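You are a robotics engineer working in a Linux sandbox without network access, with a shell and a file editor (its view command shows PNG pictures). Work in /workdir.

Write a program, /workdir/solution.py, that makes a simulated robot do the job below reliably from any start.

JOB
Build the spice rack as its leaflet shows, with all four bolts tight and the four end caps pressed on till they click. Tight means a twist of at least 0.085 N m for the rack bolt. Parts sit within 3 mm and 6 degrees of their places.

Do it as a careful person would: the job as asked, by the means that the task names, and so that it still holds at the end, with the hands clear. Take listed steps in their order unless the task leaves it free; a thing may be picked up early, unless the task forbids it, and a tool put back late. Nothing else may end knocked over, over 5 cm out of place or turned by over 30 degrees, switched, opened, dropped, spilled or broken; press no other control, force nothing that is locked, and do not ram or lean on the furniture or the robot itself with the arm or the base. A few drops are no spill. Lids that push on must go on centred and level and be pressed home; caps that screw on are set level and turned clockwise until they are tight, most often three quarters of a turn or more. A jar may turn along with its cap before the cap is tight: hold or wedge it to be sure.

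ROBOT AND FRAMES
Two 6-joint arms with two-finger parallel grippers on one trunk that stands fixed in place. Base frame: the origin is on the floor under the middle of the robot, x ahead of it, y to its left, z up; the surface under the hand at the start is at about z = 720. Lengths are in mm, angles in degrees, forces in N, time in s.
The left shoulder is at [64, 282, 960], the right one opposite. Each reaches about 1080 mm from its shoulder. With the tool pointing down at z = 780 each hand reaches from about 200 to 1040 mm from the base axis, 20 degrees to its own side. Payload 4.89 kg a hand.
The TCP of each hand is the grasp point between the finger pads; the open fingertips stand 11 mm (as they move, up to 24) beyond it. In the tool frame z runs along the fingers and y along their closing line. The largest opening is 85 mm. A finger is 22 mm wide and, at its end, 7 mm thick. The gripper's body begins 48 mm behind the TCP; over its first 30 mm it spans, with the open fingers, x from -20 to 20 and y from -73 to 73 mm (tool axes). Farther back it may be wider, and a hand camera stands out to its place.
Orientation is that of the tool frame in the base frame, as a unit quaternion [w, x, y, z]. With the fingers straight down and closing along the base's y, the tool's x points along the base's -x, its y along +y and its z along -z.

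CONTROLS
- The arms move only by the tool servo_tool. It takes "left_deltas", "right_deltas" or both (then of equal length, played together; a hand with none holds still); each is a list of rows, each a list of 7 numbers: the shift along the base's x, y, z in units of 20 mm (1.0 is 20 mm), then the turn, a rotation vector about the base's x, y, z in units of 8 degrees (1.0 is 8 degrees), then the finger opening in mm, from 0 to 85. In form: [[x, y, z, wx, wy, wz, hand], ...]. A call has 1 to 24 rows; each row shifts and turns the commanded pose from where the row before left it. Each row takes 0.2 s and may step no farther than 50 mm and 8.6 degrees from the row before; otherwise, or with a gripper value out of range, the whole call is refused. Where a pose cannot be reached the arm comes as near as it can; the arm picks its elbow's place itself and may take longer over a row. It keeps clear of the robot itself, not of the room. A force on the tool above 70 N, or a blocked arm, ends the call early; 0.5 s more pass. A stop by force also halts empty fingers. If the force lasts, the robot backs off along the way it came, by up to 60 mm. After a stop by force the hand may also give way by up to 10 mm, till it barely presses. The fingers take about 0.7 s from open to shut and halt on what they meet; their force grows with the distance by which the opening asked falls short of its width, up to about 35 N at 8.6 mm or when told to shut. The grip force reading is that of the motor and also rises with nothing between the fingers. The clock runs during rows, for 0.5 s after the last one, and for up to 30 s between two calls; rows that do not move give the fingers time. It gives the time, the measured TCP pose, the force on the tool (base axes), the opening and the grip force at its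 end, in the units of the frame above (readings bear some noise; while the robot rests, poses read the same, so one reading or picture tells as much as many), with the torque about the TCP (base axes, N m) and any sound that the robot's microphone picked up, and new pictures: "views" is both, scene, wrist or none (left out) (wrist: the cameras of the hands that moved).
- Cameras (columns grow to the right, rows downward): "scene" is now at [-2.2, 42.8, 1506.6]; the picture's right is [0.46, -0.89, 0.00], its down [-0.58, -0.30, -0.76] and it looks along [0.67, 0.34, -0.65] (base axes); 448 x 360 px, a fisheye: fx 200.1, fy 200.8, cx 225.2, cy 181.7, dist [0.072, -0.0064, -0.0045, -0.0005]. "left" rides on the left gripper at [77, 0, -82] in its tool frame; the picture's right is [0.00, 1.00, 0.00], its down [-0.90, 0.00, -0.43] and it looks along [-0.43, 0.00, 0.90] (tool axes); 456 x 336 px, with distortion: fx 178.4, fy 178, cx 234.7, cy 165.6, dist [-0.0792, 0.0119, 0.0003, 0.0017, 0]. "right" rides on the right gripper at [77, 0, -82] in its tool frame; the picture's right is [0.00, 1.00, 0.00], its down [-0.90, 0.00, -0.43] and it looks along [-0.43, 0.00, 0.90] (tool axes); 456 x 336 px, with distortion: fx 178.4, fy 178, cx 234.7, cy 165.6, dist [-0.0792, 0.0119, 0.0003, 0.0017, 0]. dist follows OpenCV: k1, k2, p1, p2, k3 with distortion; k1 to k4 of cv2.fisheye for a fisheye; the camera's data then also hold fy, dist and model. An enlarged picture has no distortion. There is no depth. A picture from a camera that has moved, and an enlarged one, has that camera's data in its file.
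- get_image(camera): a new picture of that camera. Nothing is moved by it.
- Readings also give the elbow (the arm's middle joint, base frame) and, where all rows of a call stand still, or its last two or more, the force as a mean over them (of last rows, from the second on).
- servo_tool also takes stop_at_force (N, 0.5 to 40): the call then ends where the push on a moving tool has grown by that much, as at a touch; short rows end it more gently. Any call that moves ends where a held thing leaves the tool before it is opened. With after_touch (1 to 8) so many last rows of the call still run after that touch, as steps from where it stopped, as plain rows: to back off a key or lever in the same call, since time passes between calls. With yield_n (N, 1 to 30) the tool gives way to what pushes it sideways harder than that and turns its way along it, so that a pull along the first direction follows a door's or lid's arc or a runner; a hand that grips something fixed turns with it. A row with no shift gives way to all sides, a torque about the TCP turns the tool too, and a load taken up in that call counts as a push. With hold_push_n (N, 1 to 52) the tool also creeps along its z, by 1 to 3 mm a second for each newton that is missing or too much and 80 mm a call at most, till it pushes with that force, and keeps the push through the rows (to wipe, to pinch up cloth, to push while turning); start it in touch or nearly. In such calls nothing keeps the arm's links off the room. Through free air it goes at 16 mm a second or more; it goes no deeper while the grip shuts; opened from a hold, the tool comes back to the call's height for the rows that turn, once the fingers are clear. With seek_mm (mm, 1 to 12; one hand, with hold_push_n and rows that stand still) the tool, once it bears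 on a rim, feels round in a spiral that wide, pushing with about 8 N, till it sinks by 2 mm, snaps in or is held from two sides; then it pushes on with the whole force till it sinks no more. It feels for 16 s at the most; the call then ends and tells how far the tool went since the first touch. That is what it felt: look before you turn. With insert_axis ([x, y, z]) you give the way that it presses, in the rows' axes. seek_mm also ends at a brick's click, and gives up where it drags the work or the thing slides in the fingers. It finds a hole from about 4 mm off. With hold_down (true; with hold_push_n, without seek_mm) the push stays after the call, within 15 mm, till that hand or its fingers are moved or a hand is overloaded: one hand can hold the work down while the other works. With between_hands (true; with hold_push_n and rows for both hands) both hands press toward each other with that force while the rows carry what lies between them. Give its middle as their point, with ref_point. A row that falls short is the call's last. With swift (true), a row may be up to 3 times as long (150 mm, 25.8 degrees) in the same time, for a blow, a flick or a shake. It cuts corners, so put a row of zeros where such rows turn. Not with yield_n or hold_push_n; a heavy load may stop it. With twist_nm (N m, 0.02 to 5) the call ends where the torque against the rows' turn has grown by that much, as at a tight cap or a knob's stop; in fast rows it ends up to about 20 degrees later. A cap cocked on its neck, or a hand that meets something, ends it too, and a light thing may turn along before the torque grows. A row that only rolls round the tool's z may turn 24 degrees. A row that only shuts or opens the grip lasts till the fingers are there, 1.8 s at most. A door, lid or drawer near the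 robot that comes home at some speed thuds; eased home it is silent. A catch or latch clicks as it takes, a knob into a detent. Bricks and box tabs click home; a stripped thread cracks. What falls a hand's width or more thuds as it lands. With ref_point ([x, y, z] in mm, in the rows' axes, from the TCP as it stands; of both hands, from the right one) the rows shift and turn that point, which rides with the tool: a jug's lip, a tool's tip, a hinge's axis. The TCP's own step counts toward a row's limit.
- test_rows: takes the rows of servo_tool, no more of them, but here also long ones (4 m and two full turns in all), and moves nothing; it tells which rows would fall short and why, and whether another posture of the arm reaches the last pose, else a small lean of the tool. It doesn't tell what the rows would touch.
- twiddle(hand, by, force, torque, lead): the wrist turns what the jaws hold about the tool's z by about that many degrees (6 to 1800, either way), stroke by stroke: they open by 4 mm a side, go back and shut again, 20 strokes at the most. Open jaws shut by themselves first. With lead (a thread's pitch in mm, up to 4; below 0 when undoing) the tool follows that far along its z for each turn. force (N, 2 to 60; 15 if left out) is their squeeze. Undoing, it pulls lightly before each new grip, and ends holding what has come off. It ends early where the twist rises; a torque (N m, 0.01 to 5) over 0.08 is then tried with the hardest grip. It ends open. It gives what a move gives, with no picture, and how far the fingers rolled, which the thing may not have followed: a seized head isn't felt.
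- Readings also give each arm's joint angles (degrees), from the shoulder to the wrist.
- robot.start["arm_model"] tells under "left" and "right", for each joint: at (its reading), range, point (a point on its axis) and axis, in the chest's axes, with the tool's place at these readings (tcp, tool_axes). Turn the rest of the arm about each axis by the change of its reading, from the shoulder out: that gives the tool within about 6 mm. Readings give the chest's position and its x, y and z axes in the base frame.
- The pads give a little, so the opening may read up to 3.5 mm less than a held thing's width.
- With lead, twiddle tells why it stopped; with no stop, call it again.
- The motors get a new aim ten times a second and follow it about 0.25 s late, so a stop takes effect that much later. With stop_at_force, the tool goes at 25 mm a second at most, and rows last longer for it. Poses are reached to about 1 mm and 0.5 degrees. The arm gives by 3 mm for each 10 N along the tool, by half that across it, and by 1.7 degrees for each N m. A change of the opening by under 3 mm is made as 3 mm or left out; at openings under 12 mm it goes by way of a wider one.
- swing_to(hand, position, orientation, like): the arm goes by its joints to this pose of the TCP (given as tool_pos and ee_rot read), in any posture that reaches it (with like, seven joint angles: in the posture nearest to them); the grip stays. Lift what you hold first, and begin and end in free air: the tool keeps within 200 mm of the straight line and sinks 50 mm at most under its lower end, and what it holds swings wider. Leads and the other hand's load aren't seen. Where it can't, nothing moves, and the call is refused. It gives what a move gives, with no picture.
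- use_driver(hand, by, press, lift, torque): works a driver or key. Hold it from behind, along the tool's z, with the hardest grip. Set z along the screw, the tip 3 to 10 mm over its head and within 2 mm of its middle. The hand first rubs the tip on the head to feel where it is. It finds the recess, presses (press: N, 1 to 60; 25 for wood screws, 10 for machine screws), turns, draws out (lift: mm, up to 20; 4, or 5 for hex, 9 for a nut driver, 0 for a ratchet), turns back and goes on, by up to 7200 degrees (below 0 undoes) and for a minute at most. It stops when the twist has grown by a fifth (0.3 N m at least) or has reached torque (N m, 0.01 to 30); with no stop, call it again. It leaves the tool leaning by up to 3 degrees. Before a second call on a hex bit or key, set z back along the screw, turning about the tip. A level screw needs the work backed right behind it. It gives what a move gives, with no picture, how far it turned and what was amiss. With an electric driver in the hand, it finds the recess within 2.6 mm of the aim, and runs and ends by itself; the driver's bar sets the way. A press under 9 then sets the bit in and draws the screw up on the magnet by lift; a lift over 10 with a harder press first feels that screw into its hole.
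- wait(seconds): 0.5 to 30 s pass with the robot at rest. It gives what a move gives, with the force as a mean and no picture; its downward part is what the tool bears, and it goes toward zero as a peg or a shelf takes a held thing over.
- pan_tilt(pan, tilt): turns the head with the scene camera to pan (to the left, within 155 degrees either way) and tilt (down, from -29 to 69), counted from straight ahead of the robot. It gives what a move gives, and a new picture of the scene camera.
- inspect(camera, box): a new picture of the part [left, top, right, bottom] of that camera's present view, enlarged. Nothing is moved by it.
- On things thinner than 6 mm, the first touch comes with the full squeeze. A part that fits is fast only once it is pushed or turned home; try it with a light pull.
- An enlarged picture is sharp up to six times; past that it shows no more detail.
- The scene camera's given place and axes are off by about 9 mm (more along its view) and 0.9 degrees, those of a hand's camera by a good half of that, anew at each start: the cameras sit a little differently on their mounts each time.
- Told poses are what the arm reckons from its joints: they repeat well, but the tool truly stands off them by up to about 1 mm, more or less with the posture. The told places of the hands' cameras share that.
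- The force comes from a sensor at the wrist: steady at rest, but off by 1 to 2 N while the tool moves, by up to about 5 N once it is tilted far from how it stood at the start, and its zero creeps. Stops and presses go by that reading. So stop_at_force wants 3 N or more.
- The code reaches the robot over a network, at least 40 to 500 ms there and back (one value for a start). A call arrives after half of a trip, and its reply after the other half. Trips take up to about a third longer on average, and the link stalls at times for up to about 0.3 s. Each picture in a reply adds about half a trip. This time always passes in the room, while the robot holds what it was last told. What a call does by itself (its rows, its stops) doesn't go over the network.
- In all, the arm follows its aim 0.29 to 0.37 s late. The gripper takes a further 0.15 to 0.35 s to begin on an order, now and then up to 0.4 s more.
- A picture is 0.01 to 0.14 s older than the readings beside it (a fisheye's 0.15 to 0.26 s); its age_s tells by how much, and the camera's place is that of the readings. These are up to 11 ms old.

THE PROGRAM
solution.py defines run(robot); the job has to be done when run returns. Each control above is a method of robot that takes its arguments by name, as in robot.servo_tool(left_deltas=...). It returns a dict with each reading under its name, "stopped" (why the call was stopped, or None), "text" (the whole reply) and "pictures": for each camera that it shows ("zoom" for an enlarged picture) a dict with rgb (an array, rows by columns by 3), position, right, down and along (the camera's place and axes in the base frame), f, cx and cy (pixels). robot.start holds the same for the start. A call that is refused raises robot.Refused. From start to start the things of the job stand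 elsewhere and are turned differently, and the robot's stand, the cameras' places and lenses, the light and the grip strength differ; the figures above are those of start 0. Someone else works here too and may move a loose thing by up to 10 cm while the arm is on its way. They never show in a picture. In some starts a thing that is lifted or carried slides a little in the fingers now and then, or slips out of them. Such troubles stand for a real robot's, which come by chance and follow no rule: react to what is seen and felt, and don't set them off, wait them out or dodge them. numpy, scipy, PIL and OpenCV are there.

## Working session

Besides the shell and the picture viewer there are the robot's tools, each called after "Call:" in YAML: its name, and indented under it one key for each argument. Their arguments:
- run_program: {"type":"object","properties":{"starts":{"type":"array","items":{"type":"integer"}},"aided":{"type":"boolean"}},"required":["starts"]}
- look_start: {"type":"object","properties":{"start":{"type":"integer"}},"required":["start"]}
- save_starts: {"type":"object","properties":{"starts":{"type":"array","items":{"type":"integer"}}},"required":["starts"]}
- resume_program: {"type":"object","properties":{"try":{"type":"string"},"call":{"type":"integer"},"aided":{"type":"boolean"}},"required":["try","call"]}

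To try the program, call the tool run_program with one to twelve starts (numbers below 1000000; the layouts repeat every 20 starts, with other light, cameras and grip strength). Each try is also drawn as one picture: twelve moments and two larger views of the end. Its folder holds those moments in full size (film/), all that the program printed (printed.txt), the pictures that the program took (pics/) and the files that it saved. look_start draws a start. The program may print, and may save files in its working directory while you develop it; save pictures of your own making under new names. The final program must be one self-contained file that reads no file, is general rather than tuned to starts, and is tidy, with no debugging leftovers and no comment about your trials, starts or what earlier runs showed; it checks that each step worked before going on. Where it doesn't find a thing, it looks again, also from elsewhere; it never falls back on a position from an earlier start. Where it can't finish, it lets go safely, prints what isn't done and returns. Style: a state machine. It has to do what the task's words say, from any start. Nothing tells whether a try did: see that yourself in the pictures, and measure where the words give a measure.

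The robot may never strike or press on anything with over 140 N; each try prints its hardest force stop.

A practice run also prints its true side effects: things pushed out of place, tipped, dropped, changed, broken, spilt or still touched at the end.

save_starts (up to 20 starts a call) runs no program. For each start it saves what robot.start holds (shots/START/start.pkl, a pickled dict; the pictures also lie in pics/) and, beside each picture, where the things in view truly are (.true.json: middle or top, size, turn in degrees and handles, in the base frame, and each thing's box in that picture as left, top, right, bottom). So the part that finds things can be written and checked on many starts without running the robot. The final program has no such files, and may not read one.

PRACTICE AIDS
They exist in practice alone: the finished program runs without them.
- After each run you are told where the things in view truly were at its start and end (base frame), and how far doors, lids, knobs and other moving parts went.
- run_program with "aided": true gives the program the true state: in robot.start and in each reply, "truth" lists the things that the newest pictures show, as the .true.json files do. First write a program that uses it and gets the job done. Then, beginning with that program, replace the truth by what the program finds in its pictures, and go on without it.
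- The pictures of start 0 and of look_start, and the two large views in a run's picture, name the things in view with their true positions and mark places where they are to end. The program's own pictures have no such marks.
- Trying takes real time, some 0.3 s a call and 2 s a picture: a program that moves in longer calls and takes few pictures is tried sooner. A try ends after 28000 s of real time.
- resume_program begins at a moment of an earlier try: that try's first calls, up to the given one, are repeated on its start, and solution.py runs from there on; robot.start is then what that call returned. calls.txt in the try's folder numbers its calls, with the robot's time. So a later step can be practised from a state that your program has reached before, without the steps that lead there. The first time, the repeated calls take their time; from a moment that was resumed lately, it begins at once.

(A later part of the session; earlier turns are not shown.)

```bash
cd /workdir && awk '$1>=1050 && $1<=2200' runs/034_start17/log.txt | cut -c1-190 | grep -v "settled\|find_missing" | head -150
```

```text
1076 #567     feel True gap -0.7 o 8.3 F [2.1, -0.4, 0.0] T [0.08, 0.1, 0.01]
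1080 #569 JOB fit bolt [-18.  135.  144.6] attempt 22
1086 #573   rack True [660.51 -19.25   0.  ] h0.33 n4 miss 0.14 tilt 0
1091 #575   measure bolt p154 [-0.45 -0.31  0.  ] h-0.00 share 1.00 T-d [0.7 0.3 0.5] yaw -152.0 tilt 0
1091 #575   plan right o18 c0 y0 t0 s456 y0 t0 s114 cpu 79
1110 #585   hold p155 [-0.  0.  0.] share 0.89 raw [0. 0. 0.] T-d [0.1 0.3 0.1] yaw -151.0 tilt 1
1119 #591     feel True gap -0.1 o 8.3 F [0.4, -0.5, 0.8] T [0.02, 0.05, 0.01]
1124 #595   measure bolt p156 [ 0.16 -0.21  0.  ] h-0.00 share 1.00 T-d [ 0.1 -0.4 -0.1] yaw -150.0 tilt 0
1124 #595 JOB fit bolt [  18.  -135.   144.6] attempt 1
1128 #599   rack True [660.41 -19.72   0.  ] h0.47 n4 miss 0.15 tilt 0
1132 #601   measure bolt p159 [-0.    0.08  0.  ] h-0.00 share 1.00 T-d [ 0.  -0.   0.5] yaw -90.0 tilt 0
1132 #601   plan right o18 c0 y0 t0 s419 y0 t0 s228 cpu 80
1142 #606 DROP bolt row 1 of 14 [ 569.96 -384.99  170.03]
1144 #607 TROUBLE in carry dropped on purpose
1144 #607     at [ 569.2 -385.   238.7] h-179.77 from [ 569.96 -384.99   22.  ] to [ 679.53 -154.57  144.6 ]
1146 #608 JOB fit bolt [  18.  -135.   144.6] attempt 3
1148 #610   measure bolt p160 [0.26 0.11 0.  ] h-0.00 share 1.00 T-d [ 0.1 -0.1  0.5] yaw -90.0 tilt 0
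1159 #618     locate p164 4 views at [ 570. -385.   15.] -> [ 574. -353.    9.] [ 638. -325.   21.] cpu 80
1172 #626     locate p168 4 views at [ 574. -353.    9.] -> [ 573. -353.    3.] [ 572. -342.   33.] [ 569. -367.   14.] cpu 80
1172 #626     identify 4 views [ 572.9 -350.1    5.8] [ 77.   0. 180.] rest 1 1.48/1.00 T-d [0.1 0.4 0.1] yaw -40.0 tilt 77
1172 #626   examine p168 True [ 572.9 -350.1    6.6] [ 77.   0. 180.] rest 1 T-d [ 0.1  0.4 -0.7] yaw -40.0 tilt 77 cpu 83
1172 #626 JOB fit bolt [  18.  -135.   144.6] attempt 4
1172 #626   plan right o20 c0 y-90 t0 s415 y45 t0 s333 rest 1 [ 654.64 -385.78    6.2 ] h45.05 cpu 86
1204 #637     feel True gap 0.3 o 9.6 F [0.5, 0.0, 0.4] T [-0.01, 0.01, 0.02]
1206 #639 JOB fit bolt [  18.  -135.   144.6] attempt 5
1210 #641   measure bolt p169 [-0.16 -0.19  0.  ] h-0.00 share 1.00 T-d [0.2 0.1 0.5] yaw -90.0 tilt 0
1223 #649     locate p173 4 views at [ 659. -381.    5.] -> [ 659. -381.    3.] cpu 86
1223 #649     identify 4 views [ 654.9 -385.3    5.7] [ 77.   0. -45.] rest 1 1.23/0.90 T-d [ 0.3 -0.6  0.3] yaw 95.0 tilt 77
1223 #649   examine p173 True [ 654.9 -385.3    6.6] [ 77.   0. -45.] rest 1 T-d [ 0.3 -0.6 -0.7] yaw 95.0 tilt 77 cpu 89
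1223 #649 JOB fit bolt [  18.  -135.   144.6] attempt 6
1223 #649   plan right o20 c0 y-135 t52 s458 y0 t25 s538 rest 0 [ 569.96 -384.99   28.5 ] h0.05 cpu 89
1261 #664     feel True gap -1.0 o 8.3 F [0.6, -0.9, 0.4] T [0.14, 0.06, 0.03]
1264 #666 JOB fit bolt [  18.  -135.   144.6] attempt 7
1271 #670   rack True [660.27 -19.6    0.  ] h0.47 n4 miss 0.15 tilt 0
1275 #672   measure bolt p176 [-0.61  0.39  0.  ] h-0.00 share 1.00 T-d [-0.3 -0.4  0.5] yaw -149.0 tilt 0
1275 #672   plan right o18 c0 y0 t0 s420 y0 t0 s228 cpu 90
1290 #680   hold p177 [-0.86 -0.    0.  ] share 0.84 raw [-0.86 -0.    0.  ] T-d [ 1.3  0.7 -0.6] yaw -149.0 tilt 0
1296 #683     feel True gap 1.3 o 8.3 F [0.8, -1.2, 0.3] T [0.0, 0.12, 0.03]
1297 #685   hold p178 [-1.2  -0.   -0.01] share 0.79 raw [-1.2  -0.   -0.01] T-d [ 0.9 -0.3 -0.7] yaw -149.0 tilt 1
1306 #691     feel True gap 3.3 o 8.3 F [0.2, -0.3, 1.1] T [0.02, 0.03, 0.02]
1308 #693   hold p179 [ 0.  0. -0.] share 0.89 raw [ 0.  0. -0.] T-d [ 1.6 -0.3 -0.6] yaw -149.0 tilt 0
1318 #699     feel True gap 1.3 o 8.3 F [0.2, 0.0, 0.9] T [0.0, 0.04, 0.03]
1319 #701   hold p180 [-0.1 -0.   0. ] share 0.66 raw [-0.1 -0.   0. ] T-d [ 0.9  0.5 -0.7] yaw -149.0 tilt 1
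1323 #703     feel True gap 1.7 o 8.3 F [-0.9, 0.2, -0.3] T [-0.01, 0.03, 0.03]
1325 #705   hold p181 [-0.62 -0.    0.  ] share 0.77 raw [-0.62 -0.    0.  ] T-d [ 1.2  0.4 -1.8] yaw -149.0 tilt 1
1330 #708     feel True gap 2.3 o 8.8 F [-1.1, 0.9, -2.4] T [-0.05, 0.16, 0.02]
1331 #710   hold p182 [ 0.99  0.   -0.  ] share 0.80 raw [ 0.99  0.   -0.  ] T-d [ 1.5  0.  -1.5] yaw -148.0 tilt 0
1334 #712 TROUBLE in insert the right arm did not get to [ 683. -154.  179.]
1336 #713     ['heard: thud, thud']
1336 #713     STOP stopped in row 9 (right hand): the held thing left the tool; the commanded pose is now the measured one
1336 #713 TROUBLE in carry the part left the fingers
1336 #713     at [ 581.3 -361.3  225.6] h179.89 from [ 569.35 -384.6    22.  ] to [ 569.35 -384.6    22.  ]
1339 #715 JOB fit bolt [  18.  -135.   144.6] attempt 10
1342 #717   measure bolt p183 [0.05 0.09 0.  ] h-0.00 share 1.00 T-d [0.2 0.  0.5] yaw -90.0 tilt 0
1353 #725     locate p187 4 views at [ 569. -385.   15.] -> [ 637. -325.   21.] cpu 90
1361 #731     locate p190 3 views at [ 637. -325.   21.] -> cpu 90
1361 #731   examine p190 False [ 637. -325.   21.] cpu 90
1370 #737     locate p193 3 views at [ 630. -345.   15.] -> [ 670. -269.    5.] cpu 90
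1378 #743     locate p196 3 views at [ 670. -269.    5.] -> cpu 90
1378 #743   examine p196 False [ 670. -269.    5.] cpu 90
1389 #751     locate p200 4 views at [ 500. -345.   15.] -> cpu 91
1401 #759     locate p204 4 views at [ 631. -475.   15.] -> [ 623. -391.   13.] cpu 91
1414 #767     locate p208 4 views at [ 623. -391.   13.] -> cpu 91
1414 #767   examine p208 False [ 623. -391.   13.] cpu 91
1426 #775     locate p212 4 views at [ 501. -475.   15.] -> cpu 91
1437 #783     locate p216 4 views at [ 630. -215.   15.] -> cpu 91
1448 #791     locate p220 4 views at [ 500. -215.   15.] -> cpu 92
1458 #799     locate p224 4 views at [ 760. -345.   15.] -> cpu 92
1460 #800 JOB fit bolt [  18.  -135.   144.6] attempt 12
1464 #804   rack True [661.01 -25.16   0.  ] h-0.41 n3 miss 0.42 tilt 0
1469 #806   measure bolt p227 [-0.14  0.28  0.  ] h-0.00 share 1.00 T-d [ 0.3 -0.3  0.5] yaw -90.0 tilt 0
1469 #806   plan right o18 c0 y0 t0 s384 y-0 t0 s232 cpu 92
1481 #812   hold p228 [ 0.04 -0.   -0.  ] share 0.77 raw [ 0.04 -0.   -0.  ] T-d [  1.    2.4 -37.7] yaw -145.0 tilt 12
1485 #815     feel True gap 8.5 o 8.3 F [0.9, 0.1, 0.4] T [-0.03, 0.12, 0.01]
1487 #817   hold p229 [-0.  0.  0.] share 0.80 raw [ 0. -0. -0.] T-d [  0.1   3.8 -28.6] yaw -145.0 tilt 12
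1493 #821     feel True gap 8.7 o 8.3 F [1.0, -0.5, 0.9] T [0.03, 0.12, 0.01]
1494 #823   hold p230 [-0.28  0.   -0.  ] share 0.82 raw [-0.28  0.   -0.  ] T-d [ -0.3   3.8 -33.7] yaw -145.0 tilt 12
1499 #826     feel True gap 8.7 o 8.3 F [0.5, -0.4, 1.3] T [0.04, 0.07, 0.01]
1500 #828   hold p231 [-0.05  0.    0.  ] share 0.79 raw [-0.05  0.    0.  ] T-d [  0.8   3.  -33.1] yaw -145.0 tilt 12
1504 #830     feel True gap 8.6 o 8.3 F [0.6, 0.1, 0.5] T [-0.04, 0.1, 0.01]
1505 #832   hold p232 [ 0.35 -0.   -0.  ] share 0.75 raw [ 0.35 -0.   -0.  ] T-d [  0.2   2.5 -33.7] yaw -145.0 tilt 12
1514 #838     feel True gap 8.6 o 8.3 F [0.8, -0.1, 1.1] T [-0.01, 0.13, 0.02]
1515 #840   hold p233 [ 0.39 -0.   -0.  ] share 0.79 raw [ 0.39 -0.   -0.  ] T-d [ -0.3   4.5 -33.3] yaw -145.0 tilt 12
1522 #844     feel True gap 8.7 o 8.3 F [0.9, -0.1, 0.4] T [-0.01, 0.13, 0.01]
1523 #846   hold p234 [-0.05 -0.   -0.  ] share 0.73 raw [-0.05 -0.   -0.  ] T-d [ -2.1   3.4 -33. ] yaw -145.0 tilt 12
1526 #848     feel True gap 8.6 o 8.3 F [0.4, -0.4, 0.9] T [0.01, 0.03, 0.02]
1528 #849 TROUBLE in insert the bolt does not go into its place
1539 #855     feel True gap 0.1 o 8.3 F [0.9, -0.3, 0.6] T [0.03, 0.12, 0.02]
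1542 #857 JOB fit bolt [  18.  -135.   144.6] attempt 14
1548 #861   rack True [661.29 -25.03   0.  ] h-0.56 n4 miss 0.41 tilt 0
1552 #863   measure bolt p237 [-0.19  0.08  0.  ] h-0.00 share 1.00 T-d [ 0.5 -0.3  0.5] yaw -90.0 tilt 0
1552 #863   plan right o18 c0 y0 t0 s384 y-1 t0 s232 cpu 93
1570 #873   hold p238 [-0.57 -0.   -0.  ] share 0.80 raw [-0.57 -0.   -0.  ] T-d [ -0.9   3.5 -38.4] yaw -145.0 tilt 12
1578 #879     feel True gap 8.6 o 9.6 F [0.8, -0.1, 0.7] T [-0.02, 0.09, 0.02]
1579 #881   hold p239 [ 0.06 -0.    0.  ] share 0.80 raw [ 0.06 -0.    0.  ] T-d [  0.3   3.4 -28.6] yaw -145.0 tilt 12
1583 #883     feel True gap 8.7 o 9.6 F [0.1, 0.1, 1.8] T [-0.04, -0.01, 0.03]
1584 #885   hold p240 [ 0.01 -0.   -0.  ] share 0.80 raw [ 0.01 -0.   -0.  ] T-d [ -0.7   3.5 -33.3] yaw -145.0 tilt 12
1593 #891     feel True gap 8.7 o 9.6 F [0.6, -0.2, 1.2] T [-0.01, 0.09, 0.01]
1594 #893   hold p241 [0.11 0.   0.  ] share 0.80 raw [0.11 0.   0.  ] T-d [  0.9   2.9 -33.7] yaw -145.0 tilt 12
1603 #899     feel True gap 8.9 o 9.6 F [0.5, -0.2, 1.5] T [0.01, 0.07, 0.02]
1604 #901   hold p242 [0.15 0.   0.  ] share 0.75 raw [0.15 0.   0.  ] T-d [  0.2   2.1 -33.4] yaw -145.0 tilt 12
1613 #907     feel True gap 8.8 o 9.6 F [0.7, -0.1, 1.3] T [-0.03, 0.08, 0.02]
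1615 #909   hold p243 [-0.  0.  0.] share 0.80 raw [-0.  0.  0.] T-d [  0.2   4.9 -33.5] yaw -145.0 tilt 12
1621 #913     feel True gap 8.9 o 9.6 F [0.5, 0.0, 1.3] T [-0.03, 0.07, 0.02]
1622 #915   hold p244 [-0.06  0.    0.  ] share 0.84 raw [-0.06  0.    0.  ] T-d [ -2.5   3.2 -33. ] yaw -145.0 tilt 12
1631 #921     feel True gap 8.9 o 9.6 F [0.3, -0.2, 0.9] T [-0.01, 0.06, 0.02]
1632 #922 TROUBLE in insert the bolt does not go into its place
1642 #927     feel True gap 0.2 o 8.3 F [0.4, -0.3, 0.6] T [0.05, 0.04, 0.01]
1645 #929 JOB fit bolt [  18.  -135.   144.6] attempt 16
1651 #933   rack True [661.25 -24.81   0.  ] h-0.48 n4 miss 0.40 tilt 0
1656 #935   measure bolt p247 [0.15 0.21 0.  ] h-0.00 share 1.00 T-d [ 0.3 -0.5  0.5] yaw -90.0 tilt 0
1656 #935   plan right o18 c0 y0 t0 s384 y-0 t0 s231 cpu 93
1668 #941   hold p248 [ 0.12 -0.   -0.  ] share 0.68 raw [ 0.12 -0.   -0.  ] T-d [  0.2   2.7 -38.2] yaw -145.0 tilt 12
1675 #946     feel True gap 8.6 o 9.9 F [0.6, -0.1, 1.2] T [-0.01, 0.1, 0.01]
1676 #948   hold p249 [-0.45  0.    0.  ] share 0.77 raw [-0.45  0.    0.  ] T-d [  0.4   3.4 -28.6] yaw -145.0 tilt 12
1682 #952     feel True gap 8.6 o 9.9 F [0.5, -0.1, 0.7] T [-0.02, 0.08, 0.02]
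1684 #954   hold p250 [ 0.25 -0.   -0.  ] share 0.54 raw [ 0.25 -0.   -0.  ] T-d [ -0.7   2.9 -33.8] yaw -145.0 tilt 12
1691 #959     feel True gap 8.6 o 9.9 F [0.1, 0.1, 0.8] T [-0.04, 0.04, 0.01]
1693 #961   hold p251 [ 0.52 -0.    0.  ] share 0.66 raw [ 0.52 -0.    0.  ] T-d [  1.6   3.2 -33.9] yaw -145.0 tilt 12
1699 #965     feel True gap 8.4 o 9.9 F [0.5, 0.3, 0.9] T [-0.07, 0.06, 0.02]
1700 #967   hold p252 [ 0.14 -0.   -0.  ] share 0.59 raw [ 0.14 -0.   -0.  ] T-d [ -0.8   1.9 -33.1] yaw -145.0 tilt 12
1705 #970     feel True gap 5.2 o 9.9 F [0.6, -0.8, 1.2] T [0.0, 0.06, 0.01]
1707 #972   hold p253 [-0.17 -0.    0.  ] share 0.59 raw [-0.17 -0.    0.  ] T-d [  0.9   3.8 -33.7] yaw -145.0 tilt 12
1716 #978     feel True gap 8.6 o 9.9 F [0.4, -0.1, 1.4] T [0.01, 0.1, 0.02]
1717 #980   hold p254 [-0.38 -0.    0.  ] share 0.71 raw [-0.38 -0.    0.  ] T-d [ -1.7   3.5 -33.6] yaw -145.0 tilt 12
1726 #986     feel True gap 8.7 o 9.9 F [0.4, 0.0, 0.4] T [-0.03, 0.07, 0.02]
1727 #987 TROUBLE in insert the bolt does not go into its place
1738 #993     feel True gap 0.2 o 9.9 F [0.3, 0.4, 0.6] T [-0.04, 0.05, 0.02]
1742 #995 JOB fit bolt [  18.  -135.   144.6] attempt 18
1748 #999   rack True [661.23 -25.     0.  ] h-0.46 n4 miss 0.40 tilt 0
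1752 #1001   measure bolt p257 [ 0.05 -0.38  0.  ] h-0.00 share 1.00 T-d [ 0.3 -0.2  0.5] yaw -91.0 tilt 0
1752 #1001   plan right o18 c0 y0 t0 s384 y-0 t0 s231 cpu 94
1766 #1008   hold p258 [-0.03 -0.   -0.  ] share 0.80 raw [-0.03 -0.   -0.  ] T-d [  0.1   2.8 -38.4] yaw -145.0 tilt 12
1771 #1012     feel True gap 8.8 o 9.6 F [0.2, 0.0, 0.4] T [-0.03, 0.03, 0.02]
1773 #1014   hold p259 [ 0.03 -0.    0.  ] share 0.80 raw [ 0.03 -0.    0.  ] T-d [ -0.1   3.8 -28.1] yaw -145.0 tilt 12
1778 #1017     feel True gap 8.8 o 9.6 F [0.6, -0.3, 1.1] T [-0.01, 0.1, 0.0]
1779 #1019   hold p260 [0.12 0.   0.  ] share 0.73 raw [0.12 0.   0.  ] T-d [ -1.8   3.2 -33.7] yaw -145.0 tilt 12
1782 #1021     feel True gap 8.8 o 9.6 F [0.4, -0.1, 0.9] T [-0.02, 0.06, 0.01]
1784 #1023   hold p261 [-0.52 -0.   -0.  ] share 0.80 raw [-0.52 -0.   -0.  ] T-d [  1.3   3.8 -33.5] yaw -145.0 tilt 12
1792 #1029     feel True gap 8.7 o 9.1 F [0.4, 0.1, 0.7] T [-0.06, 0.05, 0.02]
1794 #1031   hold p262 [0.6 0.  0. ] share 0.82 raw [0.6 0.  0. ] T-d [ -0.9   2.3 -33.2] yaw -145.0 tilt 12
1797 #1033     feel True gap 8.7 o 8.3 F [0.7, -0.1, 1.1] T [-0.02, 0.08, 0.02]
1798 #1035   hold p263 [-0.43 -0.    0.  ] share 0.86 raw [-0.43 -0.    0.  ] T-d [ -0.2   5.2 -33.4] yaw -145.0 tilt 12
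1803 #1038     feel True gap 8.9 o 8.3 F [0.2, 0.3, 1.2] T [-0.06, 0.03, 0.02]
1804 #1040   hold p264 [ 0.14  0.   -0.  ] share 0.79 raw [ 0.14  0.   -0.  ] T-d [ -2.5   3.9 -33.5] yaw -145.0 tilt 12
1813 #1046     feel True gap 9.0 o 8.3 F [0.4, 0.1, 1.2] T [-0.03, 0.09, 0.02]
1814 #1047 TROUBLE in insert the bolt does not go into its place
1827 #1054     feel True gap 0.3 o 8.3 F [0.4, 0.3, 1.0] T [-0.03, 0.08, 0.02]
1830 #1056 JOB fit bolt [  18.  -135.   144.6] attempt 20
1837 #1060   rack True [661.38 -24.9    0.  ] h-0.54 n4 miss 0.39 tilt 0
```

```bash
cd /workdir && cat src/3_arms.py src/5_bench.py
```

```text
# ---------------------------------------------------------------- arms

class Links:
    """The lengths of an arm, taken from its model, to tell how far it has to stretch."""

    def __init__(self, start, side):
        model = start["arm_model"][side]
        point, axis, tcp = np.array(model["point"]), np.array(model["axis"]), np.array(model["tcp"])
        across = axis[1]

        def in_plane(v):
            return float(np.linalg.norm(v - across * (v @ across)))

        self.shoulder = point[0] + start["chest position"]
        self.span = in_plane(point[3] - point[1]) + in_plane(point[4] - point[3])
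        self.offset = float((point[5] - point[0]) @ across)
        self.wrist = abs(float((tcp - point[5]) @ axis[5]))
        self.hand = abs(float((tcp - point[5]) @ axis[6]))

    def wrist_joints(self, pose):
        """The middles of the three wrist joints at this tool pose, from the hand back."""
        centre = pose((0, 0, -self.hand))
        x, y, _ = centre - self.shoulder
        pan = math.atan2(y, x) - math.asin(self.offset / max(math.hypot(x, y), abs(self.offset)))
        across = np.array([-math.sin(pan), math.cos(pan), 0])
        x, y, z = pose.rot[:, 2]
        forward = np.array([-z * across[1], z * across[0], x * across[1] - y * across[0]])
        bend = centre - self.wrist * forward / np.linalg.norm(forward)
        return np.array([centre, bend, bend - self.offset * across])

    def roll(self, pose):
        """The turn of the last joint at this tool pose, when it is reached from yaw 0."""
        centre, bend, _ = self.wrist_joints(pose)
        x, y, _ = (bend - centre) @ pose.rot
        return wrap(pose.yaw - math.degrees(math.atan2(y, x))) - pose.yaw

    def slack(self, pose):
        """How many mm the arm could stretch beyond this tool pose."""
        return self.span - float(np.linalg.norm(self.wrist_joints(pose)[-1] - self.shoulder))


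@functools.cache
def hand_points(opening):
    """Points on the outside of the hand in the tool frame; those behind the fingers stand off a little."""
    half = opening / 2
    back, along_x, along_y = np.array([
        (0, 11, half + 7), (7, 11, half + 7), (8, 11, half + 13.5), (38, 11, half + 13.5), (45, 16, half + 30),
        (65, 23, 50 + opening / 4), (95, 26, 71 + opening / 10), (115, 34, 71), (135, 46, 51), (220, 55, 55)]).T
    points = []
    for depth in (0, 4, 7, *range(8, 220, 6)):
        x, y = np.interp(depth, back, along_x), np.interp(depth, back, along_y)
        z = tip_reach(opening) - depth
        across = np.linspace(half if depth < 45 else 0, y, 3 if depth < 45 else 7)
        for side in (-1, 1):
            points += [(u, side * y, z) for u in np.linspace(-x, x, 5)]
            points += [(u, side * v, z) for u in (-x, x) for v in across[:-1]]
    camera = itertools.product(np.linspace(30, 105, 7), np.linspace(-28, 28, 5), (-68, -90, -112))
    return np.array([*points, *camera])


class Arm:
    """One arm with its gripper and camera. Heights count from the kit's board, as this arm feels it."""

    def __init__(self, robot, side):
        self.robot, self.side = robot, side
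        self.reply = robot.start
        self.links = Links(robot.start, side)
        self.lens = robot.start["pictures"][side]
        self.level = BOARD_HEIGHT
        self.mount = np.zeros(6)
        self.calibrated = False
        self.tones = {"dark": -0.82, "wood": 0.0, "teal": 0.0}  # of the bare board in this camera
        self.clicks = 0
        self.camera = self.pose.inverse() @ camera_pose(self.lens).shifted(z=-self.level)
        self.aim = self.pose
        self.grip = min(85.0, self.read("opening"))

    def read(self, name):
        return self.reply[f"{self.side}_{name}"]

    @property
    def pose(self):
        w, x, y, z = self.read("ee_rot")
        return Pose(self.read("tool_pos"), Rotation.from_quat([x, y, z, w]).as_matrix()).shifted(z=-self.level)

    def slack(self, pose):
        return self.links.slack(pose.shifted(z=self.level))

    def wrist_joints(self, pose):
        return self.links.wrist_joints(pose.shifted(z=self.level)) - (0, 0, self.level)

    def outward(self, point):
        way = (point - self.links.shoulder) * (1, 1, 0)
        return way / np.linalg.norm(way)

    def leaning(self, pose, pivot, slack=20.0):
        """The pose, leant about the pivot as far as the arm needs to reach it."""
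        axis = np.cross(self.outward(pose.pos), (0, 0, 1))
        for angle in range(0, 41, 2):
            leant = pose.turned(pivot, axis * angle)
            if self.slack(leant) >= slack:
                return leant
        raise OutOfReach(f"the {self.side} arm does not reach {np.round(pose.pos)}")

    def drawn_in(self, pose):
        """The pose, drawn toward the shoulder as far as the arm needs to reach it."""
        for length in range(0, 400, 4):
            nearer = pose.shifted(*-length * self.outward(pose.pos))
            if self.slack(nearer) >= 3:
                return nearer
        raise OutOfReach(f"the {self.side} arm does not reach {np.round(pose.pos)}")

    def play(self, poses, **options):
        """Go through these poses, one a row. Gives the reason of a stop, or None."""
        for first in range(0, len(poses), 24):
            rows = []
            for pose in poses[first:first + 24]:
                rows.append([*(pose.pos - self.aim.pos) / 20, *turn_vector(pose.rot @ self.aim.rot.T) / 8, self.grip])
                self.aim = pose
            self.reply = self.robot.servo_tool(**{f"{self.side}_deltas": np.array(rows).tolist()}, **options)
            self.clicks += bool(re.search("heard:.*(snap|click)", self.reply["text"]))
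            if stop := self.reply["stopped"]:
                self.aim = self.pose
                if "left the tool" in stop:
                    raise Slipped("the part left the fingers")
                return stop
        return None

    def line(self, targets, step):
        """Poses along straight lines; the wrist turns through yaw 0, never through 180."""
        poses, last = [], self.aim
        for target in targets:
            ends = [np.r_[p.pos, p.yaw, turn_vector(hand_at(0, 0, 0, p.yaw).rot.T @ p.rot)] for p in (last, target)]
            change = ends[1] - ends[0]
            turning = abs(change[3]) + np.linalg.norm(change[4:])
            count = max(1, math.ceil(np.linalg.norm(change[:3]) / step), math.ceil(turning / 8))
            for k in range(1, count + 1):
                v = ends[0] + change * k / count
                poses.append(self.drawn_in(Pose(v[:3], hand_at(0, 0, 0, v[3]).rot @ turn(v[4:]))))
            last = target
        return poses

    def move(self, *targets, step=40.0):
        """A move through free air."""
        for _ in range(2):
            poses = self.line(targets, step)
            if stop := self.play(poses + poses[-1:]):
                raise Trouble(f"a move was cut short: {stop}")
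            if np.linalg.norm(self.pose.pos - targets[-1].pos) < 3:
                return
            self.aim, targets = self.pose, targets[-1:]
        raise Trouble(f"the {self.side} arm did not get to {np.round(targets[-1].pos)}")

    def travel(self, target, height):
        """Up to the height, across and down to the target."""
        above = [self.drawn_in(p.at_height(height)) for p in (self.aim, target) if p.pos[2] < height - 1]
        self.move(*above, target)

    def settle(self, target, within=0.4, lever=0.0):
        """Come down to the target anew till the readings agree; the arm ignores very small orders."""
        trim = np.zeros(3)
        for _ in range(4):
            miss = (target.pos - self.pose.pos) * (1, 1, 0)
            twist = math.radians(abs(wrap(target.yaw - self.pose.yaw)))
            if np.linalg.norm(miss) <= within and twist * lever <= 1.3 * within:
                break
            trim += 0.5 * miss
            aim = target.shifted(*trim)
            self.move(Pose(aim.pos + (0, 0, 3), turn([0, 0, 1.2 if lever else 0]) @ aim.rot), aim)

        self.grip = opening
        self.play([self.aim])
        return self.read("opening")

    def feel_down(self, z, force=4.0, step=1.5, way=np.array([0, 0, 1])):
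        """Go slowly down to this height; true if something pushed back by that force on the way."""
        end = self.aim.shifted(*way * (z - self.aim.pos[2]) / way[2])
        return self.play(self.line([end], step), stop_at_force=force) is not None

    def twiddle(self, **options):
        self.reply = self.robot.twiddle(hand=self.side, **options)
        self.aim, self.grip = self.pose, min(85.0, self.read("opening"))
        return self.reply

    def look(self, points, margin):
        """An enlarged picture of the region around these points."""
        around = np.reshape(points, (-1, 1, 3)) + plane_grid(margin, margin, margin).reshape(-1, 3)
        local = (self.pose @ self.camera @ nudge(self.mount)).inverse()(around.reshape(-1, 3))
        flat = np.clip(local[:, :2] / np.maximum(local[:, 2:], 1.0), -1.6, 1.6)
        r2, (k1, k2) = (flat ** 2).sum(1, keepdims=True), self.lens["dist"][:2]
        pixels = (self.lens["cx"], self.lens["cy"]) + self.lens["f"] * flat * (1 + k1 * r2 + k2 * r2 ** 2)
        size = np.array(self.lens["rgb"].shape[1::-1])
        low, high = np.clip(pixels.min(0), 0, size), np.clip(pixels.max(0), 0, size)
        extent = size * np.clip(((high - low) / size).max(), 1 / 6, 1)
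        low = np.clip((low + high - extent) / 2, 0, size - extent)
        box = [int(round(v)) for v in (*low, *(low + extent))]
        hand = hand_points(round(self.read("opening")))
        fingers = [self.pose(hand[(side * hand[:, 1] > 5) & (hand[:, 2] > -50)]) for side in (-1, 1)]
        return View(self.robot.inspect(camera=self.side, box=box)["pictures"]["zoom"], self.level, self.mount, fingers)


# ---------------------------------------------------------------- the bench

@dataclass(eq=False)
class Part:
    kind: Kind
    pose: Pose
    rest: Rest
    home: Pose             # its place in its holder
    seat: Pose = None      # in the rack, once it is fitted
    state: str = "stock"   # "stock", "astray", "missing" (to be searched for) or "lost"
    failed: list = field(default_factory=list)  # poses of the tool that did not get hold of it
    shifts: int = 0        # how often it was to be drawn or put aside

    @property
    def lying(self):
        """The part over the point on which it lies; a small one at its present slant."""
        if not self.kind.small:
            return self.rest.pose
        pose = Pose(rot=angles_turn(self.pose.angles * (1, 1, 0)))
        x, y, _ = pose(self.kind.centre)
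        return pose.shifted(-x, -y, -pose(corners_of(self.kind.rests[1].outline))[:, 2].min())

    def failures(self, tool):
        """How much speaks against taking it with the tool at this pose."""
        changes = [other.inverse() @ tool for other in self.failed]
        return sum(1 + (np.linalg.norm(change.pos) < 20) * (1 + (np.trace(change.rot) > 2.9)) for change in changes)


@dataclass
class Plan:
    """An arm's way with a part: the grasp, and the part's pose at the start and the goal as that grasp counts it."""
    arm: Arm
    part: Part
    grasp: Grasp
    start: Pose
    goal: Pose
    rest: Rest = None      # at the goal, if that is not the part's seat


class Bench:
    """Where the board, the rack and the parts are known to be, and the ways of moving the parts among them."""

    def __init__(self, pose):
        self.board = self.rack = pose
        self.aligned = False
        self.parts = [Part(kind, pose @ place, kind.rests[0], pose @ place) for kind, place in STOCK]

    def move_board(self, pose):
        for part in self.parts:
            part.pose = part.home = pose @ self.board.inverse() @ part.home
        self.board = self.rack = pose

    def place_of(self, part):
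        return self.rack @ part.seat if part.seat else part.pose

    def loose(self, kind, *states):
        return [part for part in self.parts if part.kind is kind and not part.seat and part.state in states]

    def known(self, without):
        return [part for part in self.parts if part is not without and part.state in ("stock", "astray")]

    def taken(self, part, pose):
        """Whether another part of this kind is known to lie there, or a long one along the same line."""
        middle, half = middle_of(part.kind.on_rack), part.kind.lever * part.kind.long
        ends = pose(middle + [(-half, 0, 0), (half, 0, 0)])
        for place in (self.place_of(other) for other in self.known(part) if other.kind is part.kind):
            along, across, up = Pose(place(middle), yaw=place.heading).inverse()(ends).T
            if abs(along.mean()) < half + 8 and np.abs(across).max() < 8 and abs(up.mean()) < 60:
                return True
        return False

    def in_rack(self, part):
        """Whether some of the part is over the rack's base."""
        return bool(np.all(np.abs(self.rack.inverse()(part.pose(part.kind.points))[:, :2]) < (65, 150), 1).any())

    def things(self, without):
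        """Pose, boxes and look of each known thing."""
        parts = self.known(without)
        return [*((self.board, boxes, look) for look, boxes in FIXTURES.items()),
                *((self.place_of(part), part.kind.boxes, part.kind.look) for part in parts),
                *((self.place_of(part), part.kind.pins, "glint") for part in parts if part.kind.pins)]

    def distances(self, points, without=None):
        """The distance of each point from the known things; below zero within them."""
        least = np.full(len(points), math.inf)
        for pose, boxes, _ in self.things(without):
            x, y, z = pose.inverse()(points).T
            for (x0, y0, z0), *_, (x1, y1, z1) in boxes:
                least = np.minimum(least, np.maximum.reduce([x0 - x, x - x1, y0 - y, y - y1, z0 - z, z - z1]))
        return least

    def distance(self, points, without=None):
        return self.distances(points, without).min()

    def places_round(self, trail):
        """Places from which the table and the fitted shelf are searched: the trail, then the nearest to it first."""
        grid = [place for place in self.board(lattice(block((-160, 230), 455, 0), 130))
                if self.distance([place + (0, 0, 300)]) > 0]
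        if any(part.kind is SHELF and part.seat for part in self.parts):
            grid += [*self.rack([(0, -65, 127), (0, 65, 127)])]
        places = []
        grid.sort(key=lambda place: min(apart(place, point) for point in trail))
        for place in [point * (1, 1, 0) for point in trail] + grid:
            if all(np.linalg.norm(place - other) > 40 for other in places):
                places.append(place)
        return places

    def locate(self, part, views, tones, middle, reach):
        """Where within reach of the middle something new shows that may be the part: poses of its centre."""
        kind = part.kind
        scenery = [(pose(box), look) for pose, boxes, look in self.things(part) for box in boxes if look != "plain"]
        scenery.sort(key=lambda piece: piece[0][:, 2].max())
        for view in views:
            view.discount(kind.look, scenery, self.board(lattice(BOARD * (1, 1, 0), 6)), tones, middle)
        if len(views) < 2:
            return []
        if kind.small:
            size = kind.grasps[0].width
            blobs = find_blobs(views, middle, reach, size, lambda points: abs(self.distances(points, part) - 10) < 8)
            return [Pose(point) for point in itertools.islice(blobs, 3)]
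        boxes = [box + 3 * np.sign(box - box.mean(0)) * (kind is ROD) for box in kind.boxes]
        bounds = [[*((v - reach, v + reach) for v in middle[:2]), heights, (-20, 200), (-pitch, pitch), (-200, 200)]
                  for heights, pitch in (((-10, 35), 12), ((15, 210), 50), ((-10, 210), 12))]
        region = fit_region(views, boxes - kind.centre, kind.core - kind.centre, bounds)
        return [region.pose] if region.share > 0.01 else []

    def identify(self, part, views, centre):
        """The best fit of the part to these views, with its rest. A large part is fitted anew round each better fit."""
        best = (0.0, Fit(centre @ Pose(-part.kind.centre)), None)
        for reach in (2,) if part.kind.small else (8, 4, 8, 4, 4):
            centre = best[1].pose @ Pose(part.kind.centre)
            best = max([best, *self.fits(part, views, centre, reach)], key=lambda result: result[0])
        return best[1:]

    def fits(self, part, views, centre, reach):
        """Merit, fit and rest for the likeliest ways in which the part may lie round its centre."""
        kind, starts = part.kind, []
        holes = [other.home.pos for other in self.parts if other.kind is kind]
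        sunk = kind.small and (centre.pos[2] > 120 or any(np.linalg.norm(hole - centre.pos) < 14 for hole in holes))
        for twin in kind.twins:
            pose = centre @ Pose(rot=angles_turn(twin)) @ Pose(-kind.centre)
            rest = min(reversed(kind.rests), key=lambda rest: abs(rest.roll - pose.angles[0]))
            if rest.use != "held" and abs(rest.roll - pose.angles[0]) < 50:
                starts.append((pose, rest, rest.outline))
            if sunk and not rest.roll:
                starts.append((pose, kind.rests[0], kind.rests[1].outline[:1]))
        rough = [(fit_outline(views, outline, pose, (4.5, 4.5, 4.5, 0, 0, 0), 0.6), rest, outline)
                 for pose, rest, outline in starts]
        for start, rest, outline in sorted(rough, key=lambda result: -result[0].score)[:6 if kind.small else 3]:
            handicap = 0.15 * (rest.use == "held")
            if kind.small:
                level = start.pose.rolled(kind.centre, rest.roll)
                fit = fit_outline(views, outline, level, (2.5, 2.5, 2.5, 0, 0, 20))
                yield fit.score - handicap, fit, rest
            fit = fit_outline(views, outline, start.pose, reach)
            yield fit.score - handicap - 0.12, fit, rest

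    def lay_on_ground(self, part, pose, rest):
        """Note that the part lies astray at about this pose; where it is that near to something, it rests on it."""
        if part.kind in (SLAT, ROD):
            pose = pose.rolled(part.kind.centre, rest.roll)
        gap = self.distance([min(pose(corners_of(rest.outline)), key=lambda corner: corner[2])], part)
        part.pose, part.rest, part.state = pose.shifted(z=-gap * (abs(gap) < 2)), rest, "astray"

    def has_room(self, arm, tool, opening, margin, without=None):
        """Whether hand and wrist can come down to this pose."""
        if self.distance(arm.wrist_joints(tool), without) < 65:
            return False
        points = tool(hand_points(round(opening)))
        return all(self.distance(points + back * way_out(tool), without) > margin for back in (0, 20, 45, 80))

    @staticmethod
    @functools.lru_cache(maxsize=50000)
    def holds(arm, kind, pose, grasp):
        """The ways to count the part's pose so that the arm reaches it with this grasp, with costs, cheapest first."""
        found = []
        for alike in kind.alike[:1] if grasp.rough else kind.alike:
            tool = pose @ alike @ grasp.tool
            if tool.tilt > 64 or abs(tool.yaw) > 172 or abs(arm.links.roll(tool)) > 160:
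                continue
            if (slack := arm.slack(tool.shifted(z=kind.entry + 25))) > 4:
                cost = 0.25 * tool.tilt + 0.01 * tool.tilt ** 2 + 0.01 * abs(tool.yaw - 1) + 0.3 * max(0, 25 - slack)
                found.append((cost, pose @ alike))
        return sorted(found, key=lambda hold: hold[0])

    def clear_hold(self, arm, part, holds, grasp, opening):
        """The first of these holds for which the hand has room; without one, an endless cost and None."""
        clear = (hold for hold in holds if self.has_room(arm, hold[1] @ grasp.tool, opening, 0.3, part))
        return next(clear, (math.inf, None))

    def usable(self, part, arms, grasps):
        """The first few dozen of these grasps with which an arm can take the part where it lies."""
        def works(arm, grasp):
            return self.clear_hold(arm, part, self.holds(arm, part.kind, part.pose, grasp), grasp, grasp.opening)[1]

        grasps = sorted(grasps, key=lambda grasp: grasp.cost + 15 * part.failures(part.pose @ grasp.tool))
        return list(itertools.islice((grasp for grasp in grasps if any(works(arm, grasp) for arm in arms)), 48))

    def choose_plan(self, starts, goal, arms, grasps, rest=None):
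        """The least strained way to bring one part from its start to the goal without touching anything, or None.

        The first of the arms is preferred. With a rest, the goal is not the part's seat.
        """
        kind, options = next(iter(starts)).kind, []
        for arm, grasp in itertools.product(arms, grasps):
            ends = self.holds(arm, kind, goal, grasp)
            for part, pose in starts.items() if ends else ():
                if begins := self.holds(arm, kind, pose, grasp):
                    extra = grasp.cost + 15 * part.failures(begins[0][1] @ grasp.tool) + 1.5 * (arm is not arms[0])
                    extra += 0.002 * apart(pose.pos, goal.pos)
                    extra += 0.01 * apart((pose.pos + goal.pos) / 2, arm.links.shoulder)
                    options.append((begins[0][0] + ends[0][0] + extra, extra, arm, part, grasp, begins, ends))
        least, plan = math.inf, None
        for bound, extra, arm, part, grasp, begins, ends in sorted(options, key=lambda option: option[0]):
            if bound >= least:
                break
            start_cost, start = self.clear_hold(arm, part, begins, grasp, grasp.opening)
            goal_cost, end = self.clear_hold(arm, part, ends if start else [], grasp, grasp.width + 5)
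            if start_cost + goal_cost + extra < least:
                least, plan = start_cost + goal_cost + extra, Plan(arm, part, grasp, start, end, rest)
        return plan

    def lay_downs(self, part, rest):
        """Poses in which the part can be laid down in this rest: its holder, and free places, the nearest first."""
        ways = [Pose(yaw=self.board.yaw + angle) @ rest.pose for angle in range(0, rest.period, 45)]
        if rest.use == "held":
            yield part.home.shifted(z=part.kind.drop)
        if rest.use == "slats":
            yield from (way.shifted(*self.rack((0, 20, 27))) for way in ways)
        spots, used = self.board(lattice(block((-150, 120), 390, 0), 30)) if rest.use == "bare" else [], []
        for spot in sorted(spots, key=lambda spot: apart(spot, part.pose.pos)):
            if all(apart(spot, other) > 55 for other in used):
                poses = (way.shifted(*spot) for way in ways)
                if poses := [pose for pose in poses if self.is_free(pose(part.kind.points) * (1, 1, 0), part)]:
                    used.append(spot)
                    yield from poses

    def is_free(self, footprint, part):
        return self.on_board(footprint) and self.distance(footprint + (0, 0, 20), part) > 19

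    def on_board(self, points):
        local = self.board.inverse()(points)[:, :2]
        return bool(np.all((local > BOARD[0, :2]) & (local < BOARD[-1, :2])))

    def rescue_plan(self, part, seat, arms):
        """A way to lay the part down in an earlier rest, or else somewhere from where it can go on; or None."""
        kind, rests = part.kind, part.kind.rests
        grasps = kind.grasps + kind.rescues

        def goals(rest):
            """Places from which the upright part gets to its seat, and one that lies as now to an earlier rest."""
            def leads_on(pose):
                if not rest.roll:
                    return self.choose_plan({part: pose}, seat, arms, kind.grasps)
                onward = (goal for earlier in rests[:rests.index(rest)] for goal in stations(earlier)[:8])
                return rest is not part.rest or any(self.choose_plan({part: pose}, goal, arms, grasps) for goal in onward)

            return list(itertools.islice(filter(leads_on, itertools.islice(self.lay_downs(part, rest), 48)), 16))

        stations = functools.cache(goals)
        usable = self.usable(part, arms, grasps)
        for rest in rests[:rests.index(part.rest) + 1] if usable else ():
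            for goal in stations(rest):
                if plan := self.choose_plan({part: part.pose}, goal, arms, usable, rest):
                    return plan
        usable = self.usable(part, arms, pinches(kind, part.pose)) if kind.small else []
        rest = part.rest if part.rest.use == "bare" else rests[1]
        for goal in stations(rest) if usable else ():
            if plan := self.choose_plan({part: part.pose}, goal @ rest.pose.inverse() @ part.lying, arms, usable, rest):
                return plan
        return None

    def drag_path(self, part, arm):
        """A path for the shut fingertips that draws the part into the open or tips it over, or None."""
        rest, lying, options = part.rest, part.lying, []
        level = part.pose @ lying.inverse()
        corners = lying(corners_of(rest.outline if part.kind.small else rest.outline[:1]))
        top = corners[corners[:, 2] > corners[:, 2].max() - (0.8 if part.kind.small else 0.3)]
        points = part.pose(part.kind.points)
        for heading, (length, lead) in itertools.product(range(0, 360, 45), ((14, 3.5), (28, 1.5))):
            way = Pose(yaw=heading)((1, 0, 0))
            if rest.use == "tip":
                pivot = way * (corners @ way).max()
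                edge = Pose(top.mean(0) + way * ((top - top.mean(0)) @ way).max())
                path = [edge.turned(pivot, np.cross((0, 0, angle), way)).pos + lead * way for angle in range(0, 61, 5)]
                if np.linalg.norm(pivot) > 12:
                    continue
            else:
                path = np.linspace(top.mean(0), top.mean(0) + length * way, length // 2 + 1)
            shift = level.rot @ way * length
            tool = arm.leaning(Pose(level(path[0]), yaw=wrap(level.heading + heading + 90, 180)) @ tips_at(0, 0, 0),
                               level(path[0]), 10)
            tools = [tool.shifted(*level.rot @ (point - path[0])) for point in path]
            low = np.maximum(points, (-math.inf, -math.inf, points[:, 2].min() + 3))
            if all(self.distance(low + shift * share, part) > -1.5 for share in (0.3, 0.6, 1)) and all(
                    self.has_room(arm, tool.shifted(z=5), 0, 1, part) for tool in (tools[0], tools[-1])):
                high = np.maximum(points, (-math.inf, -math.inf, max(points[:, 2].max(), level.pos[2] + 16))) + shift
                room = min(self.distance(high, part), 14) + 20 * self.on_board(high.mean(0, keepdims=True) + shift)
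                options.append((room - 0.05 * length, tools))
        options.sort(key=lambda option: -option[0])
        return options[part.shifts % len(options)][1] if options else None
```

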